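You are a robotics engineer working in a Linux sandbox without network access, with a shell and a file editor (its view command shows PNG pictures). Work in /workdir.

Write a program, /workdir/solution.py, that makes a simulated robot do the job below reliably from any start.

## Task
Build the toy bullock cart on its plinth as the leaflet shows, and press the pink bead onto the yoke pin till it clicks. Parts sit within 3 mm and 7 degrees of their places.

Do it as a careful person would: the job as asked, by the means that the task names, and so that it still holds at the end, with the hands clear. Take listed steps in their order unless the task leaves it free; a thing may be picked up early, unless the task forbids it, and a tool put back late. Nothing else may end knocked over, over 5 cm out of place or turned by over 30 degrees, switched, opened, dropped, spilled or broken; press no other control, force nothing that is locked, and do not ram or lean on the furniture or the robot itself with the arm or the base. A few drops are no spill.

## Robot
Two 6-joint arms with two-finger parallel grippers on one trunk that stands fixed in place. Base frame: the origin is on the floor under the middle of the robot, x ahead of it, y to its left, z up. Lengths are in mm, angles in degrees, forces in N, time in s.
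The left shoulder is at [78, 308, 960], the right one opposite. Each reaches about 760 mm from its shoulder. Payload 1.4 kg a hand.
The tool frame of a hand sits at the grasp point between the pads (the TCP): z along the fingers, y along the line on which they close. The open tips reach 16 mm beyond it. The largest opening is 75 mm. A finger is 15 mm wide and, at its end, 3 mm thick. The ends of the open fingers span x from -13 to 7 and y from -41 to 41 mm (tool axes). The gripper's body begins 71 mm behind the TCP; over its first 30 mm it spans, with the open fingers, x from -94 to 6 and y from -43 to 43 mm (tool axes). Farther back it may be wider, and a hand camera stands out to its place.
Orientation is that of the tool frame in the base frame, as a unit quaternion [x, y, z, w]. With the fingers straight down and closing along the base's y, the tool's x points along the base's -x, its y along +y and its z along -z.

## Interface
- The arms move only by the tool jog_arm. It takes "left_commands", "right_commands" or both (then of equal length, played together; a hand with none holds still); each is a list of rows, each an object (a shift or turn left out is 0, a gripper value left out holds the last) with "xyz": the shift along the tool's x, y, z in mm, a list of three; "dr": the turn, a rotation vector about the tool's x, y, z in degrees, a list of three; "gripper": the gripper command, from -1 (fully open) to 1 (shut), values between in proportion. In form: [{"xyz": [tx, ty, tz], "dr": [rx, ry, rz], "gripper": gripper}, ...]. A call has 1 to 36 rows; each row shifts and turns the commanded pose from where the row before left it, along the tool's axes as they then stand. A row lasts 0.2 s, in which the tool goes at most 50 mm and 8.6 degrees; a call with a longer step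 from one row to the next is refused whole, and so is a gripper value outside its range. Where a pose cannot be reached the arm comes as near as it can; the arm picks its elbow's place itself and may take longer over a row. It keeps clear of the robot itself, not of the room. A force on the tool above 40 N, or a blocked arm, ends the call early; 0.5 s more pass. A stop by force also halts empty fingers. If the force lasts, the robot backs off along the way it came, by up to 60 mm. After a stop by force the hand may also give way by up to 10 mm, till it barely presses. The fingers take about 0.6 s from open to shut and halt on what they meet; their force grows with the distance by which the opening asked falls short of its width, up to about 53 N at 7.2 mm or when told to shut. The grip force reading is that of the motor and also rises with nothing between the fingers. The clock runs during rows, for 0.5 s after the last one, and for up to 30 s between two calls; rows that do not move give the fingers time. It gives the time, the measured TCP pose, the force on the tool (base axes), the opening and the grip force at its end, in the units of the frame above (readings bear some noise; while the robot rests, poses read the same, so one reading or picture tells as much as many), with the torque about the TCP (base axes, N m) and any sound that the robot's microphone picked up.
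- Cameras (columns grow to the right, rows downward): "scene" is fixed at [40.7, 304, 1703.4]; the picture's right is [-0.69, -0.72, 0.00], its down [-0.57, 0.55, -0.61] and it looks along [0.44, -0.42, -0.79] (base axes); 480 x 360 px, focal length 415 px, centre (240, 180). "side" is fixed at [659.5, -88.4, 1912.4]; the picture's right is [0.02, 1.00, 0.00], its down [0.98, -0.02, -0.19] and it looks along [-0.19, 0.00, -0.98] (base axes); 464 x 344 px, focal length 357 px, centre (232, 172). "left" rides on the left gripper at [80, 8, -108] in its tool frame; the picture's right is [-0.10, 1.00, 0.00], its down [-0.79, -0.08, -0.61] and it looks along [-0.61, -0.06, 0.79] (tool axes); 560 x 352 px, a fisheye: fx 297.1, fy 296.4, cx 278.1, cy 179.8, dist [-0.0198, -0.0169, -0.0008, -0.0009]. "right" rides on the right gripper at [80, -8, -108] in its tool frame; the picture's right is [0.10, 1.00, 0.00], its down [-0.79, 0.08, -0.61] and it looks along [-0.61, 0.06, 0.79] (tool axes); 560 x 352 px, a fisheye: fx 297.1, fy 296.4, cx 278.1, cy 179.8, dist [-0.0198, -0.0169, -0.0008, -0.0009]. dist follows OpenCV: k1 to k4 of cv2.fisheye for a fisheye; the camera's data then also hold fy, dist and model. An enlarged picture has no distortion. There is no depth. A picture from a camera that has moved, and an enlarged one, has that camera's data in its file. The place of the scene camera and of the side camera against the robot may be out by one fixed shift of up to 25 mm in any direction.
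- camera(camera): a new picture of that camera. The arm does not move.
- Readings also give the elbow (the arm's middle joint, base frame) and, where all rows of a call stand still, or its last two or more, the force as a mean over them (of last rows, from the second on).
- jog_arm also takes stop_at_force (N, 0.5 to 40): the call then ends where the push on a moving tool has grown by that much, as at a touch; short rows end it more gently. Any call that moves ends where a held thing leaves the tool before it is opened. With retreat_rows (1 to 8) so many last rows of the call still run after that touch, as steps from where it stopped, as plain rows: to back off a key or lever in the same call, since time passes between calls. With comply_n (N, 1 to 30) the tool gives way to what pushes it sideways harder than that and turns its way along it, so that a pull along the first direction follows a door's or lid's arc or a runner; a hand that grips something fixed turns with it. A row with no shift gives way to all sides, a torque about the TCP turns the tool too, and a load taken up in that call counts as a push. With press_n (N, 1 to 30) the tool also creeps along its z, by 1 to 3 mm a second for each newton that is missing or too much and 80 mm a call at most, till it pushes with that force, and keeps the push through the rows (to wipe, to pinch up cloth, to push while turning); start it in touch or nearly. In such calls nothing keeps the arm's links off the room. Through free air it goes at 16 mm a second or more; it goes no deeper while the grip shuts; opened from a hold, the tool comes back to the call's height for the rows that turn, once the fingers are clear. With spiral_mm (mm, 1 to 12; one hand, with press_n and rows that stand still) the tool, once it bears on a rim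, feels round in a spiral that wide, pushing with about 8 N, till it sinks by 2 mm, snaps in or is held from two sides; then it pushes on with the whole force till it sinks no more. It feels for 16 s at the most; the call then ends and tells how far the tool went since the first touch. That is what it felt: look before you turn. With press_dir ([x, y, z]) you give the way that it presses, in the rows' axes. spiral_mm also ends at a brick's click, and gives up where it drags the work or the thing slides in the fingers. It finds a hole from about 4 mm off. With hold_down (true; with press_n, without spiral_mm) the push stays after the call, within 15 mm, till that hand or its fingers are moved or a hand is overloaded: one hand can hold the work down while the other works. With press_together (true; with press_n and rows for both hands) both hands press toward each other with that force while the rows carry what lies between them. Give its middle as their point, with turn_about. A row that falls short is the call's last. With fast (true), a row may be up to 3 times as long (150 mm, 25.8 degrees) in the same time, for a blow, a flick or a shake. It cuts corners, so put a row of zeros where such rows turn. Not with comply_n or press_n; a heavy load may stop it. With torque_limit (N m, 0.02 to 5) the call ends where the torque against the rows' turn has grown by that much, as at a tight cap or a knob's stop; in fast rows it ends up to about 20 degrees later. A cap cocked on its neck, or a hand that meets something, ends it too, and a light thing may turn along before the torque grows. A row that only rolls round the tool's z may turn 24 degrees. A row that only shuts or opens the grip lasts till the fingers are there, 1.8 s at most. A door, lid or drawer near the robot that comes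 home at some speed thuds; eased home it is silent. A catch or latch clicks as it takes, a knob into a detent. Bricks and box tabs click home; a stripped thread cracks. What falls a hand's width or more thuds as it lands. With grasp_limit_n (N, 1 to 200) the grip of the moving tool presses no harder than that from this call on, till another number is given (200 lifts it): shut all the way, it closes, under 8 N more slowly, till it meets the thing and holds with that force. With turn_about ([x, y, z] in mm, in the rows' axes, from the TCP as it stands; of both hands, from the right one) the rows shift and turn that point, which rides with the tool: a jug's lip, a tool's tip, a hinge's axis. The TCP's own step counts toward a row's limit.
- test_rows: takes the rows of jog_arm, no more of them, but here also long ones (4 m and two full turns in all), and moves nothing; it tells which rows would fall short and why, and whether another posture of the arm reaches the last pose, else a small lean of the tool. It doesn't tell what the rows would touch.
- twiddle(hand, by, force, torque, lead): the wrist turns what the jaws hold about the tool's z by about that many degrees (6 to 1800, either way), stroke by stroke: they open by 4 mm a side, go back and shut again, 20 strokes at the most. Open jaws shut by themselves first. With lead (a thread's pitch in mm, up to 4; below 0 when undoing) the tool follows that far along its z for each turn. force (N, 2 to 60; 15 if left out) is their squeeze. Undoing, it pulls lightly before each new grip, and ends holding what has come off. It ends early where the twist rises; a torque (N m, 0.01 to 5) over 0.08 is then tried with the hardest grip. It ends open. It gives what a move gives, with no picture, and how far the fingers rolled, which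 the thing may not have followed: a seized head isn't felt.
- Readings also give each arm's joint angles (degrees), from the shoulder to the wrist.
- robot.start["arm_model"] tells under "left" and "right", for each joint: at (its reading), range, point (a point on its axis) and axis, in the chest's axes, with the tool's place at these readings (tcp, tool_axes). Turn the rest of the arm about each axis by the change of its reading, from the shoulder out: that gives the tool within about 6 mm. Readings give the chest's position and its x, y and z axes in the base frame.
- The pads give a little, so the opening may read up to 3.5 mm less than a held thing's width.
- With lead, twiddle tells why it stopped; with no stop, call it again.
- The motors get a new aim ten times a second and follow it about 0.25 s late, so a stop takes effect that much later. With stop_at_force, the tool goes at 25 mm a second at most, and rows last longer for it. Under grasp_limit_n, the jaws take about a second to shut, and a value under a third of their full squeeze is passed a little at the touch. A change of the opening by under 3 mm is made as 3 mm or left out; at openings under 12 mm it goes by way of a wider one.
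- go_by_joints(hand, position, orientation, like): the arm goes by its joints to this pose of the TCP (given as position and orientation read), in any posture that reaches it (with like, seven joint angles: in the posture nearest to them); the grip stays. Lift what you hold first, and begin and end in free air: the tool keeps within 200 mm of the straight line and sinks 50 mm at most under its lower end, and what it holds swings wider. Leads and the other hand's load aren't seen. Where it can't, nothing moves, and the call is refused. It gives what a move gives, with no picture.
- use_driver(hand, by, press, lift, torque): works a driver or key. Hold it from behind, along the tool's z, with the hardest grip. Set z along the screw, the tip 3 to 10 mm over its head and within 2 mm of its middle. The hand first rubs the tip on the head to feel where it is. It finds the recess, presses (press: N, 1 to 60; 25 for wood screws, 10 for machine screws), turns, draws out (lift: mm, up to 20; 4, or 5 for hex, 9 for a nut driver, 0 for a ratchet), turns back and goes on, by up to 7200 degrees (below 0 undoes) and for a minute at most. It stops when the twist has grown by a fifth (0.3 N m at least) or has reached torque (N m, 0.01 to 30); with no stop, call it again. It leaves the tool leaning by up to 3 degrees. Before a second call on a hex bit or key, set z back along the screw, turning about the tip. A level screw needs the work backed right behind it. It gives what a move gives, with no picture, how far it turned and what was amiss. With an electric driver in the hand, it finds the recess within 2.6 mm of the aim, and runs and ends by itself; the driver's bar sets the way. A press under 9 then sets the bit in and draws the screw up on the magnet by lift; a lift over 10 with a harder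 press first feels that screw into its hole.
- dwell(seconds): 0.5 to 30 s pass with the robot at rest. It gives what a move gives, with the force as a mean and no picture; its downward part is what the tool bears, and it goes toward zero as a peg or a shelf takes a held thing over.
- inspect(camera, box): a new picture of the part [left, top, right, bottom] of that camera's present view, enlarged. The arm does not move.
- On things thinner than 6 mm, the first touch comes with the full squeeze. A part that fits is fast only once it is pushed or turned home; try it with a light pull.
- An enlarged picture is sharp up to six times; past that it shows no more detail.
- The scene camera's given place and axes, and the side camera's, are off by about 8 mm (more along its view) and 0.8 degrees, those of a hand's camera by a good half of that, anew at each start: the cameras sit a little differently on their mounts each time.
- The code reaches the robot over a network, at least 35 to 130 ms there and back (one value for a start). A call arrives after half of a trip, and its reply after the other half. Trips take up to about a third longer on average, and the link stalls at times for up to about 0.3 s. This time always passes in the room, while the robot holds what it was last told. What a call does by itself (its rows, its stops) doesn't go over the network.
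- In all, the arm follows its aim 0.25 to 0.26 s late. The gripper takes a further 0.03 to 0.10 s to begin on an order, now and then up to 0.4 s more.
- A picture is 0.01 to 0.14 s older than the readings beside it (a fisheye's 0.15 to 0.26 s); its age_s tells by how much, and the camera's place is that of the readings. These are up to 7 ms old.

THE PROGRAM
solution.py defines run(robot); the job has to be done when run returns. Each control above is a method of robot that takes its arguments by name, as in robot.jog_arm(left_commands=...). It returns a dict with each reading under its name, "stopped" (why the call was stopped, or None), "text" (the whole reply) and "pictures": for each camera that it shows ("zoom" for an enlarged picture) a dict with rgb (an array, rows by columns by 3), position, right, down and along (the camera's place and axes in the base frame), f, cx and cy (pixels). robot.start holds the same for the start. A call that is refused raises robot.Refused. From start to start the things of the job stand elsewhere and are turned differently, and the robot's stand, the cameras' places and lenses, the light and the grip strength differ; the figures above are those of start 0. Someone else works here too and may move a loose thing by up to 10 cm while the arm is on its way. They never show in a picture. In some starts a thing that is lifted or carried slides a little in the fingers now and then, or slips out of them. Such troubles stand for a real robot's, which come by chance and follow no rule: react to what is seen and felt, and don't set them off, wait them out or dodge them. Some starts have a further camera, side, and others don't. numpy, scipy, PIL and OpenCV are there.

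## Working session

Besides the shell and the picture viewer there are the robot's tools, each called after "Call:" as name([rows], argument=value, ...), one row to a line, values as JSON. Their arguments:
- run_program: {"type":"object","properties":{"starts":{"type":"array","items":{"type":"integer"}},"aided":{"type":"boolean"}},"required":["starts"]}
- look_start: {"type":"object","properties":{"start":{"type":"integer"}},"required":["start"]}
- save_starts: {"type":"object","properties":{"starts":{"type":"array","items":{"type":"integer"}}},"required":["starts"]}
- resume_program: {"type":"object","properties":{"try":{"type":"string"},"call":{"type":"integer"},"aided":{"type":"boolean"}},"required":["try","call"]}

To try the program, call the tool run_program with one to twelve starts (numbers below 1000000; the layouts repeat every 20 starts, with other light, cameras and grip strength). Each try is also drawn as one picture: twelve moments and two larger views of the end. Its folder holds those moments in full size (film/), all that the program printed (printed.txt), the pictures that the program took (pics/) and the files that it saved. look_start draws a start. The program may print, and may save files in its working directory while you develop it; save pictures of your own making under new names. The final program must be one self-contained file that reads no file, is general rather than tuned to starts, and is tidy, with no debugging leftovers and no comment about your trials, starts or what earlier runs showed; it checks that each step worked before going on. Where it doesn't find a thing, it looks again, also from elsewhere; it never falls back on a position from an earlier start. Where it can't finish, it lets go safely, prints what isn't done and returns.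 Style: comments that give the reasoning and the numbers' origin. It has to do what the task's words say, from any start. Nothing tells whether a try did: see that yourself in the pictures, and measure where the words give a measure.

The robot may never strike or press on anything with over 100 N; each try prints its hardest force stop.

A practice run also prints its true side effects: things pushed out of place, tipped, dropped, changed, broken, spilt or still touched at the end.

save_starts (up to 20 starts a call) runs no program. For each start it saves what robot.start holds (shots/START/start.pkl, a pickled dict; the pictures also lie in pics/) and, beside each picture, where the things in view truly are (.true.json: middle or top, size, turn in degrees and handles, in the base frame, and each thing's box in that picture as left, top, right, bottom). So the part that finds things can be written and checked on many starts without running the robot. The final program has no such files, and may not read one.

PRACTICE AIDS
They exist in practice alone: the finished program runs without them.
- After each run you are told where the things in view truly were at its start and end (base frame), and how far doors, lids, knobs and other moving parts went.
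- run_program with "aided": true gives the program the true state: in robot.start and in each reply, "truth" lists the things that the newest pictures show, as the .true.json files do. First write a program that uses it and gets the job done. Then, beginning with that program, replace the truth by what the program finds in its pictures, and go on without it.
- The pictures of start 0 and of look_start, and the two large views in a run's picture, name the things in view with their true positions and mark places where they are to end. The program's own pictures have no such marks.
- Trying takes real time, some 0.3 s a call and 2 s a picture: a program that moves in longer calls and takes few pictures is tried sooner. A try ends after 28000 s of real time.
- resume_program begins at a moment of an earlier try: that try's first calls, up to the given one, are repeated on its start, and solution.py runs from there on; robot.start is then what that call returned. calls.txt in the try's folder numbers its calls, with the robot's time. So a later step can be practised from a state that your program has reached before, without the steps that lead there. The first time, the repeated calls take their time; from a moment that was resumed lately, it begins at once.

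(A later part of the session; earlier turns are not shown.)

```bash
cd /workdir && ls && wc -l src/*.py && cat plan.json
```

```text
__pycache__
an1.py
an2.py
an3.py
build.py
cal.pkl
dev.py
dry.py
dryall.sh
ed.py
fake.py
fit.py
hook.py
kin0.py
layouts.pkl
pics
plan.json
rect.py
retrack.py
rp.py
runs
sess.py
shots
solution.py
src
src_023
src_025
start0
t_plan.py
t_survey.py
tile.py
v
x1.py
x2.py
x3.py
x4.py
x5.py
   303 src/a_geometry.py
   202 src/b_parts.py
   350 src/c_sight.py
   108 src/d_search.py
   222 src/e_world.py
   366 src/f_arm.py
   300 src/g_plan.py
   277 src/h_move.py
   556 src/i_job.py
  2684 total
{"limit":9000,"all":{"patience":2,"skip":1}}
```

```bash
cd /workdir && cat src/i_job.py
```

```text
# ---------------------------------------------------------------- picking and fitting

def near_fingers(hand, part):
    """Points that a picture of the part at the fingertips has to hold."""
    points, tips = carry(part.pose(), part.shape.extremes), carry(hand.pose(), 10 * Z)
    return np.vstack([points[np.linalg.norm(points - tips, axis=1) < 110], around(tips, 45)])


class Fitting:
    """One go at fitting a held part, while the camera of its hand and that of the other hand watch from two sides."""

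    def __init__(self, fitter, hand, station, copy):
        self.fitter, self.hand, self.station, self.copy = fitter, hand, station, copy
        self.part, self.watcher, self.sights = hand.held, None, []

    def tool(self, gap):
        """The tool's pose with the part's tips that far before the mouths."""
        station = self.station
        return shift((station.depth + gap) * station.way_out()) @ station.pose() @ self.copy @ inverse(self.part.local)

    def tips(self):
        return carry(self.part.local @ inverse(self.copy), self.station.tips)

    def height(self):
        return self.station.miss(self.part)[:, 2].max()

    def gap(self):
        return self.station.miss(self.part)[:, 2].min() - self.station.depth

    def doubt(self):
        """The covariance of the tips against their base, along the station's axes."""
        axes = self.station.pose()[:3, :3]
        return np.mean([axes.T @ self.part.doubt(self.station.base, mouth) @ axes for mouth in self.station.mouths()], 0)

    def doubt_across(self):
        return np.sqrt(np.linalg.eigvalsh(self.doubt()[:2, :2])[-1])

    def scene(self):
        """What the pictures have to hold: the part, and enough of the base to tell where the mouths are."""
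        middle, base = self.station.mouths().mean(0), self.station.base
        points = carry(base.pose(), base.shape.points[::5])
        return np.vstack([points[np.linalg.norm(points - middle, axis=1) < 100], around(middle, 45), near_fingers(self.hand, self.part)])

    def watch(self, *cameras):
        """Looks through these cameras, or through both."""
        seen, base = {}, self.station.base
        for camera in cameras or [self.hand.camera] + [self.watcher] * (self.watcher is not None):
            before = self.station.miss(self.part)  # DEV
            for thing, support in self.fitter.look(camera, self.scene(), self.part, base).support.items():
                seen[thing] = max(support, seen.get(thing, 0))
            log('   miss', self.station.miss(self.part).round(2).tolist(), 'was', before.round(1).tolist(), (rotvec(self.station.misfit(self.part)) / DEG).round(1), 'sd', np.sqrt(np.diag(self.doubt())).round(2))
        for thing in base, self.part:
            if not cameras and seen.get(thing, 1) < World.FAIR - 0.05:
                thing.checked = thing is self.hand.held
                raise Trouble(f'the {thing.name} is not where it should be')

    def post_watcher(self):
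        """Brings the other camera to where it will tell most about the tips, once they are just before the mouths."""
        fitter, world, hand, station = self.fitter, self.fitter.world, self.hand, self.station
        things, real, home = [self.part, station.base, *hand.fingers], world.remember(), self.tool(-station.depth)

        def judge(camera):
            world.foresee(camera.preview(points), things)
            return 14 * self.doubt_across() + 4 * np.sqrt(self.doubt()[2, 2])

        postures = [joints for joints in hand.joints_for(np.array([self.tool(6), home, home @ shift(-BACK_OFF * Z)]))
                    if np.all(np.isfinite(joints))] + [hand.joints]
        hand.stand(postures[0], hand.width)
        hand.wander(10)
        points = self.scene()
        world.foresee(hand.camera.preview(points), things)
        ranked = fitter.rank_views([fitter.other(hand)], station.mouths().mean(0) + 5 * station.way_out(), (240, 310, 390, 480), 32,
                                   judge, self.sights, postures)
        world.restore(real)
        camera = fitter.take_view(ranked, self.sights)
        log('   views', len(ranked), [(round(r[0], 1), r[3].round(2).tolist()) for r in ranked[:3]], 'took', camera and self.sights[-1].round(2))
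        if camera is not None:
            self.watcher = camera
            self.watch(camera)

    def approach(self):
        self.fitter.travel(self.hand, self.hand.joints_for(self.tool(25)))
        self.part.loosen(1, 0.3)
        self.watch(self.hand.camera)
        self.post_watcher()

    def line_up(self, aside):
        """Brings the tips before the mouths, till a look finds no more than a small correction to be made."""
        hand, station = self.hand, self.station
        for count in range(7):
            if self.gap() > 17 or station.tilt(self.part) > (2.2 + 0.7 * count) * DEG:
                hand.slide(self.tool(13), pace=0.3)     # with all joints at work it may stray by 4 mm
                hand.trim(self.tips(), station.mouths() + aside, 1.5, station.way_out(), 7)
            else:
                moved = hand.trim(self.tips(), station.mouths() + aside, 0.6, station.way_out(), 5)
                if moved < 2.5:
                    return
                if moved == np.inf:
                    self.back_out()
            self.watch()
            if self.doubt_across() > 0.65 and len(self.sights) < 2:
                self.post_watcher()
        raise Trouble(f'the {self.part.name} can not be lined up')

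    def back_out(self):
        hand, way, gap = self.hand, self.station.way_out(), self.gap()
        if gap < -3:
            hand.withdraw((9 - gap) * way, 0.2)
        else:       # by one joint, so that the others keep their aim
            hand.go([hand.led_on(self.tips(), way, max(7 - gap, 4))], 0.2, free=False)
        self.fitter.shaken(hand)

    def wiggle(self, force, sideways):
        """Pushes the part in lightly, with a growing push all round and a twist to and fro."""
        axes, angles = self.station.pose()[:3, :3], np.arange(18) * 60 * DEG
        sizes = np.linspace(0.45, 1, len(angles)) * sideways
        sizes[[0, -1]] = 0
        pushes = np.c_[sizes * np.cos(angles), sizes * np.sin(angles), np.full(len(angles), -force)]
        twists = np.outer(100 * sizes * np.sin(0.75 * angles) * (not self.part.kind.round), Z)
        self.hand.bear(self.tips().mean(0), np.c_[pushes @ axes.T, twists @ axes.T])
        log('   wiggled', self.station.miss(self.part).round(2).tolist())

    def enter(self):
        """Gets the tips into the mouths. After two misses the pictures are taken to be a little off, and it aims aside."""
        hand, station = self.hand, self.station
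        for misses, offset in enumerate([(0, 0), (0, 0), (0, 1), (0, -1), (1, 0), (-1, 0)]):
            aside = 1.2 * station.pose()[:3, :2] @ np.linalg.eigh(self.doubt()[:2, :2])[1] @ offset
            self.line_up(aside)
            hand.stab(self.tips(), station.mouths() + aside, station.way_out(), min(station.depth + 2, 11))
            log('   stabbed', station.miss(self.part).round(2).tolist(), 'lag', ((hand.aim - hand.joints) / DEG).round(1))
            if self.part.name == 'bullock' and self.height() > 2.5:     # its flat foot can slide on the pocket's rim
                self.wiggle(1.2, 2.6)
            self.fitter.shaken(hand, pushed=True)
            if self.gap() < -2:
                self.watch()
                if station.engages(self.part):
                    return
            self.back_out()
            self.watch()
            if misses % 2 == 0:
                self.post_watcher()
        raise Trouble(f'the {self.part.name} does not go in')

    def seat(self):
        """Takes a part that has begun to go in all the way home."""
        hand, station = self.hand, self.station
        for force in (0, 2, 3.5)[int(self.height() < 3.5):]:
            if self.height() < 1.5:
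                break
            if force:       # the arm gives by about 4 mm a newton
                self.wiggle(force + min(self.height(), 8) / 4, 0.7 + force / 2)
            else:
                hand.slide(self.tool(-station.depth - 2), pace=GENTLY, free=False)
                log('   slid', station.miss(self.part).round(2).tolist(), 'lag', ((hand.aim - hand.joints) / DEG).round(1))
            self.fitter.shaken(hand, pushed=True)
            self.watch()
        if not station.engages(self.part) or self.height() > 4:
            raise Trouble(f'the {self.part.name} does not go home')

    def press_home(self):
        """Presses ever harder, within the 6 to 30 N that push fits need, till there is a click."""
        hand = self.hand
        for force in (8, 13, 19, 26, 33):
            if hand.clicked:
                break
            hand.bear(self.tips()[0], [np.r_[-force * self.station.way_out(), 0, 0, 0]])
            log('   pressed', force, self.station.miss(self.part).round(2).tolist(), (rotvec(self.station.misfit(self.part)) / DEG).round(1), hand.clicked)
        hand.relax()
        self.fitter.shaken(hand)
        if not hand.clicked:
            raise Trouble(f'the {self.part.name} does not click')

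    def let_go(self):
        station, part, height = self.station, self.part, max(self.height(), 0)
        self.fitter.release(self.hand, station.base)
        self.fitter.shaken(self.hand)
        station.assume(part, height / 2, 1 + height / 2)
        self.watch()
        part.checked = station.holds(part)
        if not part.checked:
            raise Trouble(f'the {part.name} does not sit right')

    def run(self):
        log('fit', self.part.name, 'at', self.station.pose()[:3, 3].round(), 'z', self.tool(0)[:3, 2].round(2), 'q', (self.hand.joints_for(self.tool(0)) / DEG).round())
        self.hand.clicked, engaged = False, self.station.engages(self.part)
        if engaged:
            self.post_watcher()
        else:
            self.approach()
        try:
            if not engaged:
                self.enter()
            if self.part.name == 'bead':
                self.press_home()
            else:
                self.seat()
        except Trouble:
            if self.hand.held is not None:
                self.hand.withdraw(max(20 - self.gap(), 10) * self.station.way_out(), 0.2)
                self.fitter.shaken(self.hand)
            raise
        self.let_go()


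class Fitter(Robot):
    """Takes parts from where they lie to where they are wanted."""

    def __init__(self, robot):
        super().__init__(robot)
        self.fitted = {}        # station: part

    def shaken(self, hand, pushed=False):
        """After a touch, the hand may have bent, the part slid in it and the plinth shifted. While it is pushed on,
        the bed rocks on its posts by up to 7 degrees."""
        hand.wander(30)
        if hand.held is not None:
            hand.held.loosen(1.5, 0.5)
        self.world.plinth.jolt(0.6)
        for station, part in self.fitted.items():
            station.assume(part, np.clip(station.misfit(part)[2, 3], 0, 3) if part.name == 'wheel' else 0, 0.5)
        if self.world.bed in self.fitted.values():
            self.world.bed.loosen(np.array([3.5 if pushed else 1, 0, 0]), 0, about=np.zeros(3))

    def reach_for(self, part, goals):
        """Chooses a grasp that leads to one of the goals, and brings the open hand before it."""
        for _ in range(4):
            self.locate(part)
            rest = Station(None, part.pose(), 0 if part.parent is None else 12)
            for spare in (14, 8):
                route = Route(self.world, self.hands, part, goals, spare)
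                choice = route.pick(rest)
                if choice:
                    break
            else:
                part.checked = False
                raise Trouble(f'there is no way to take the {part.name} to its place')
            hand, width, grasp = choice
            tool = part.pose() @ grasp
            log('pick', part.name, hand.name, 'cost %.1f' % route.cost, 'direct' if route.next in route.goals else 'via', 'w %.1f' % width, 'at', tool[:3, 3].round(), 'z', tool[:3, 2].round(2), 'grasp', grasp[:3, 3].round(), 'q', (hand.joints_for(tool) / DEG).round())
            self.travel(hand, hand.joints_for(tool @ shift(-BACK_OFF * Z)), route.opening(width, None))
            part.jolt(0.5)
            if self.spot(hand.camera, part, np.vstack([near_fingers(hand, part), around(tool[:3, 3], 50)])):
                copies = part.kind.copies @ grasp
                changes = inverse(tool) @ part.pose() @ copies
                best = np.argmax(np.trace(changes, axis1=1, axis2=2))
                if np.linalg.norm(changes[best, :3, 3]) < 16 and np.linalg.norm(rotvec(changes[best])) < 12 * DEG:
                    return hand, route, width, copies[best]
            elif part.parent is not None:
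                part.parent.checked = False
        raise Trouble(f'the {part.name} does not stay where it is seen')

    def grasp(self, part, goals):
        """Grasps a part in a way that leads to one of its goals. Returns the hand and the route."""
        hand, route, width, grasp = self.reach_for(part, goals)
        part.grips.append((hand, grasp))

        def tool(gap=0):
            return part.pose() @ grasp @ shift(-gap * Z)

        def miss():
            return (inverse(hand.pose()) @ tool())[:3, 3]

        part.checked = False
        aside = int(np.linalg.norm(miss()[:2]) > 3)
        hand.slide(*[tool(0.8 * BACK_OFF)] * aside, tool(11), tool(2), pace=[0.5] * (1 + aside) + [GENTLY])
        for _ in range(3):
            part.jolt(0.3)
            if self.look(hand.camera, near_fingers(hand, part), part).support.get(part, 0) < World.FAIR - 0.05:
                raise Trouble(f'the {part.name} is not between the fingers')
            moved = hand.trim(np.zeros((1, 3)), tool()[None, :3, 3], 1.8)
            if moved < 6 or np.linalg.norm(miss()) < 3.5 < moved == np.inf:
                break
        else:
            raise Trouble(f'the fingers do not get round the {part.name}')
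        aside = miss()[1]
        log('  grasp error', miss().round(1), (rotvec(inverse(hand.pose()) @ tool()) / DEG).round(1))
        hand.grip(0)
        log('  width', hand.width)
        if not -4.5 < hand.width - width < 2.5:         # the pads give by up to 3.5 mm
            raise Trouble(f'the fingers closed to {hand.width:.0f} mm on the {part.name}, not to {width:.0f} mm')
        part.hand_over(hand)
        part.local, part.checked, hand.held = shift(-aside * Y) @ part.local, True, part
        part.loosen(3, np.array([0.8, 1, 0.8]))
        return hand, route

    def see_roll(self, hand, bar):
        """A bar that is pinched by two edges may stay so, or roll till its faces lie on the pads."""
        world, tilt = self.world, (np.arctan2(bar.local[1, 2], bar.local[1, 1]) + np.pi / 4) % (np.pi / 2) - np.pi / 4
        if abs(tilt) > 6 * DEG:
            picture, before, tries = hand.camera.zoom(near_fingers(hand, bar)), world.remember(), []
            for roll in np.linspace(0, tilt, int(abs(tilt) / (8 * DEG)) + 2):
                bar.local = bar.local @ shift(bar.shape.middle) @ turn(X, roll) @ shift(-bar.shape.middle)
                bar.loosen(3, 0.7)
                tries.append((self.read(picture, bar).support.get(bar, 0), world.remember()))
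                log('   roll', round(roll / DEG), 'of', round(tilt / DEG), round(tries[-1][0], 2), 'left', round(np.arctan2(bar.local[1, 2], bar.local[1, 1]) / DEG, 1))
                world.restore(before)
            world.restore(max(tries, key=lambda one: one[0])[1])

    def put_down(self, hand, station, copy):
        part = hand.held

        def tool(gap):
            return shift(gap * Z) @ station.pose() @ copy @ inverse(part.local)

        log('put', part.name, 'at', station.pose()[:3, 3].round(), 'up', station.pose()[:3, 2].round(2), 'z', tool(0)[:3, 2].round(2))
        self.travel(hand, hand.joints_for(tool(25)))
        self.look(hand.camera, around(part.middle(), min(part.shape.reach + 80, 150)), part)
        hand.slide(tool(7), tool(-2), pace=(0.3, GENTLY), free=False)
        self.release(hand, None)
        part.put(None, self.world.settle(part.shape, station.pose() @ copy), 0.1, 0.1)
        part.jolt(1.5)
        self.spot(hand.camera, part, around(part.middle(), min(part.shape.reach + 40, 150)))

    def release(self, hand, base):
        """Opens the fingers as far as there is room for, and draws them back."""
        part, hand.held = hand.held, None
        part.hand_over(base)
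        openings = np.clip(hand.width + np.array([20, 14, 9]), 13, OPEN)
        gaps = Room(self.world, part).arm_gaps(hand, np.tile(hand.joints, (3, 1)), openings)
        hand.grip(openings[np.argmax(np.minimum(gaps, 2.5))])
        hand.withdraw(-BACK_OFF * hand.pose()[:3, 2])

    def bring(self, part, goals):
        """Takes a part to one of the goals, if need be by way of other places, and returns that goal.
        With no goals, any place that is out of the way will do."""
        for _ in range(5):
            if part.parent in self.hands:
                hand, route = part.parent, Route(self.world, self.hands, part, goals, 14)
            else:
                begun = [goal for goal in goals or [] if goal.depth and part in self.world.scenery and goal.engages(part)]
                hand, route = self.grasp(part, begun or goals)
                if begun and begun[0].engages(part):
                    Fitting(self, hand, begun[0], begun[0].copy_for(part)).run()
                    return begun[0]
                hand.slide(shift(35 * Z) @ hand.pose(), pace=0.3, free=False)
                if part.name in ('rail', 'yoke'):
                    self.see_roll(hand, part)
            station, copy = route.put(hand)
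            if station.depth:
                Fitting(self, hand, station, copy).run()
            else:
                self.put_down(hand, station, copy)
            if goals is None or station in goals:
                return station
        raise Trouble(f'the {part.name} got no nearer to its place')


# ---------------------------------------------------------------- the job

def leaflet_steps(world):
    """The parts in the leaflet's order, each with its places."""
    plinth, bed, sides = world.plinth, world.bed, (1, -1)

    def pair(x):
        return [(x, 0, 0), (-x, 0, 0)]

    def on_deck(xs, ys):
        return [Station(bed, shift(x, y, DECK), 9) for x in xs for y in ys]

    stakes = np.multiply(STAKE_Y, sides)
    return [('bullock', [Station(plinth, shift(POCKET_X, side * POCKET_Y, POCKET_FLOOR), SLAB - POCKET_FLOOR, pair(34), 0.7)
                         for side in sides]),
            ('bed', [Station(plinth, shift(BED_X, 0, POST_TOP), 8.7, pair(PEG_X))]),
            ('wheel', [Station(bed, along(side * Y, (0, side * (BOLSTER + HUB + 0.5), AXLE_Z)), 40, [-HUB * Z], 1.3) for side in sides]),
            ('linchpin', [Station(bed, shift(0, side * PIN_Y, AXLE_Z + 4.87), 11) for side in sides]),
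            ('driver', on_deck([RIDER_X], [0])),
            ('churn', on_deck([-RIDER_X], [0])),
            ('yellow stake', on_deck([0], stakes)),
            ('red stake', on_deck([STAKE_X, -STAKE_X], stakes)),
            ('rail', [Station(bed, shift(0, y, DECK + STAKE_TOP), 12.2, pair(STAKE_X)) for y in stakes]),
            ('yoke', [Station(bed, shift(YOKE_X, 0, POLE_TOP) @ turn(Z, 90 * DEG), 16.6, pair(20))]),
            ('bead', [Station(bed, shift(YOKE_X, 0, 15), 10, [(0, 0, 0)])])]


class Job(Fitter):
    PATIENCE = 7        # tries at one step
    # While the second of each pair is in its place, the first can't have left its own.
    HELD_BY = {'bed': 'wheel', 'wheel': 'linchpin', 'yellow stake': 'rail', 'red stake': 'rail', 'yoke': 'bead'}

    def __init__(self, robot):
        super().__init__(robot)
        self.steps, self.plinth_ready, self.failures = leaflet_steps(self.world), False, collections.Counter()
        for name, stations in self.steps:
            for part in self.world.named(name):
                part.seats = [(station.base, station.local) for station in stations]

    def loose_parts(self):
        return [part for part in self.world.parts if part not in self.world.racked]

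    def survey(self):
        world = self.world
        self.search([world.left_tray, world.right_tray, world.plinth] + self.loose_parts())
        for thing in [world.left_tray, world.right_tray] + self.loose_parts() + [world.plinth]:
            self.locate(thing)

    def plinth_places(self):
        """The plinth's own pose, and others near the table's edge in which it is clear of the trays. Each has a cost:
        for the move, for tight room, and for loose parts that would have to be cleared away."""
        world, yaws = self.world, turn(Z, np.arange(-180, 180, 5) * DEG)
        x, y, k = (grid.ravel() for grid in np.meshgrid((0, 12, 25, 45), np.arange(-180, 240, 5), np.arange(len(yaws))))
        edge = world.table.shape.points[:, 0].min() + abs(yaws[k, 0, :2]) @ PLINTH_HALF
        poses = world.table.pose() @ shift(np.c_[edge + x, y, 0 * x]) @ yaws[k]
        rims = np.vstack([carry(thing.pose(), thing.shape.points[::3]) for thing in (world.left_tray, world.right_tray)])
        gaps = outside_cart(carry(inverse(poses), rims[abs(rims[:, 2] - TABLE_TOP - 8) < 4])).min(1)
        costs = 3 + 12 * np.exp(-gaps / 6)
        order = np.argsort(costs + x / 15)
        order = order[gaps[order] > 4]
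        order = order[np.unique((k // 3 + 100 * (y // 30))[order], return_index=True)[1]]      # the best of each neighbourhood
        poses, costs = np.vstack([world.plinth.pose()[None], poses[order]]), np.r_[0, costs[order]]
        for part in self.loose_parts():
            costs += 3 * (outside_cart(carry(inverse(poses) @ part.pose(), part.shape.extremes)).min(1) < 14)
        return poses, costs

    def choose_plinth_place(self):
        """The plinth is loose, and mostly stands where the arms reach it only at full stretch. This imagines the whole
        job done at each of its places, and returns the one where that is easiest; None if that is where it stands."""
        world, hands = self.world, self.hands
        places, costs = self.plinth_places()
        world.plinth_stops, real = places[1::len(places) // 40 + 1], world.remember()
        work = [(world.plinth, Station(None, world.plinth.pose()))] + [
            pair for name, stations in self.steps for pair in zip(world.named(name), stations)]
        picks = [Route(world, hands, part, [], 14).table(Station(None, part.pose(), 12), True).min(-1) for part, _ in work]
        world.scenery = [world.plinth]
        for (part, station), pick in zip(work, picks):
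            route = Route(world, hands, part, [], 5)
            tools, copies = (station.pose() @ route.grasps.tools).reshape(-1, 4, 4), route.grasps.tools.shape[1]
            tools, grasps = tools[tools[:, 2, 2] < 0.1], np.flatnonzero(tools[:, 2, 2] < 0.1) // copies
            crowding = route.room.crowding(tools, route.opening(route.grasps.widths[grasps], station), station.lift())
            moves, best = places @ inverse(world.plinth.pose()), np.full(len(places), 25.0)
            for hand, own in zip(hands, pick):
                # A loose part can be put down and taken anew in any other way.
                anew = np.inf if part in world.racked else Route.REGRASP + (3 if np.isfinite(own).any() else 12)
                totals = crowding + route.grasps.costs[grasps] / 2 + np.minimum(own[grasps], anew)
                order = np.argsort(totals)[:np.sum(totals < 25)]
                order = order[np.unique(np.round(3 * tools[order, :3, 1:3]), axis=0, return_index=True)[1]]     # one for each direction
                best = np.minimum(best, (totals[order] + awkwardness(hand, moves[:, None] @ tools[order], (
                    moves[:, :3, :3] @ station.lift())[:, None], station.upright)).min(1, initial=np.inf))
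            best[0] *= part is not world.plinth
            costs += best + best ** 2 / 20      # one hard step is worse than several that are a little awkward
            if part is not world.plinth:
                part.parent, part.local = station.base, station.local
                world.scenery.append(part)
        world.restore(real)
        log('plinth to', places[costs.argmin()][:3, 3].round(), (rotvec(places[costs.argmin()]) / DEG).round(), 'cost %.0f stay %.0f of %d' % (costs.min(), costs[0], len(costs)))
        return places[costs.argmin()] if costs.argmin() else None

    def place_plinth(self):
        world = self.world
        self.survey()
        place = self.choose_plinth_place()
        world.plinth_place = world.plinth.pose() if place is None else place
        for part in self.loose_parts():
            if outside_cart(carry(inverse(world.plinth_place) @ part.pose(), part.shape.extremes)).min() < 14:
                self.bring(part, None)
        if place is not None:
            self.bring(world.plinth, [Station(None, place)])
        self.plinth_ready = True

    def add_part(self, name, stations):
        free = [station for station in stations if station not in self.fitted]
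        parts = [part for part in self.world.named(name) if part not in self.fitted.values()]
        # What is in hand or half fitted comes first; of racked parts the nearest, which frees the way to the others.
        # After repeated failures another one has its turn.
        parts.sort(key=lambda part: (part.parent not in self.hands + [free[0].base], len(part.grips) // 3, part.middle()[0]))
        part = parts[0]
        self.locate(free[0].base)
        self.locate(part)
        there = [station for station in free if part.parent not in self.hands and station.holds(part) and name != 'bead']
        station = there[0] if there else self.bring(part, free)
        part.hand_over(station.base)
        self.fitted[station] = part

    def audit(self):
        """Looks the cart over from near by. A part that two views fail to show in its place, and none does, counts as
        loose again. Returns whether there is no such part."""
        world, unsure, misses, sights = self.world, dict(self.fitted), collections.Counter(), []
        self.locate(world.plinth)
        while unsure and len(sights) < 5:
            parts = list(unsure.values())
            points = np.vstack([around(part.middle(), min(part.shape.reach, 60) + 20) for part in parts])
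            camera = self.view(parts, points, (250, 320), 42, sights)
            if camera is None:
                break
            self.shaken(camera.hand)
            for station, part in unsure.items():
                station.assume(part, 0.5, 1.5)
            support = self.look(camera, points, world.plinth, *parts).support
            for station, part in list(unsure.items()):
                if support.get(part, 0) > part.good - 0.1 and station.holds(part):
                    del unsure[station]
                elif part in support:
                    log('   unsure', part.name, round(support[part], 2), station.miss(part).round(1).tolist(), round(station.tilt(part) / DEG))
                    misses[part] += 1
        firm = {part.name for station, part in self.fitted.items() if station not in unsure}
        amiss = {station: part for station, part in unsure.items() if misses[part] > 1 and self.HELD_BY.get(part.name) not in firm}
        for station, part in amiss.items():
            log('TROUBLE', 'audit', part.name)
            part.checked = False
            del self.fitted[station]
        return not amiss

    def free_hands(self, let_go):
        """Gets both hands into free air; a held part is put down if so wanted."""
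        for hand in self.hands:
            if hand.held is not None:
                hand.withdraw(15 * Z)
                hand.held.jolt(1)
            elif Room(self.world).arm_gaps(hand, hand.joints[None], [hand.width])[0] < 8:
                hand.grip(np.clip(hand.width + 9, 13, OPEN))
                hand.withdraw(-BACK_OFF * hand.pose()[:3, 2])
        for hand in self.hands:
            if hand.held is not None and let_go:
                self.bring(hand.held, None)

    def next_step(self):
        if not self.plinth_ready:
            return 'plinth', self.place_plinth
        for name, stations in self.steps:
            if not all(station in self.fitted for station in stations):
                return name, lambda: self.add_part(name, stations)
        return 'check', self.audit

    def build(self):
        """Does the first step that isn't done, till the finished cart has passed its check. After every second failure
        the part is taken anew, and the cart is checked."""
        failed = False
        while True:
            name, step = self.next_step()
            try:
                if failed:
                    failed, anew = False, self.failures[name] % 2 == 0
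                    self.free_hands(anew)
                    if anew and self.fitted and not self.audit():
                        continue
                checkpoint(self)
                passed = step()
                if passed:
                    return
                if name == 'check':
                    raise Trouble('not all parts are seen in their places')
                self.failures[name] = max(0, self.failures[name] - 2)
            except (Trouble, ValueError) as trouble:        # the latter from a picture with next to nothing in it
                log('TROUBLE', trouble if isinstance(trouble, Trouble) else __import__('traceback').format_exc())
                self.failures[name], failed = self.failures[name] + 1, True
                if self.failures[name] >= self.PATIENCE:
                    raise Trouble(trouble)


def log(*words):
    print(*words)


def checkpoint(job):
    pass
```

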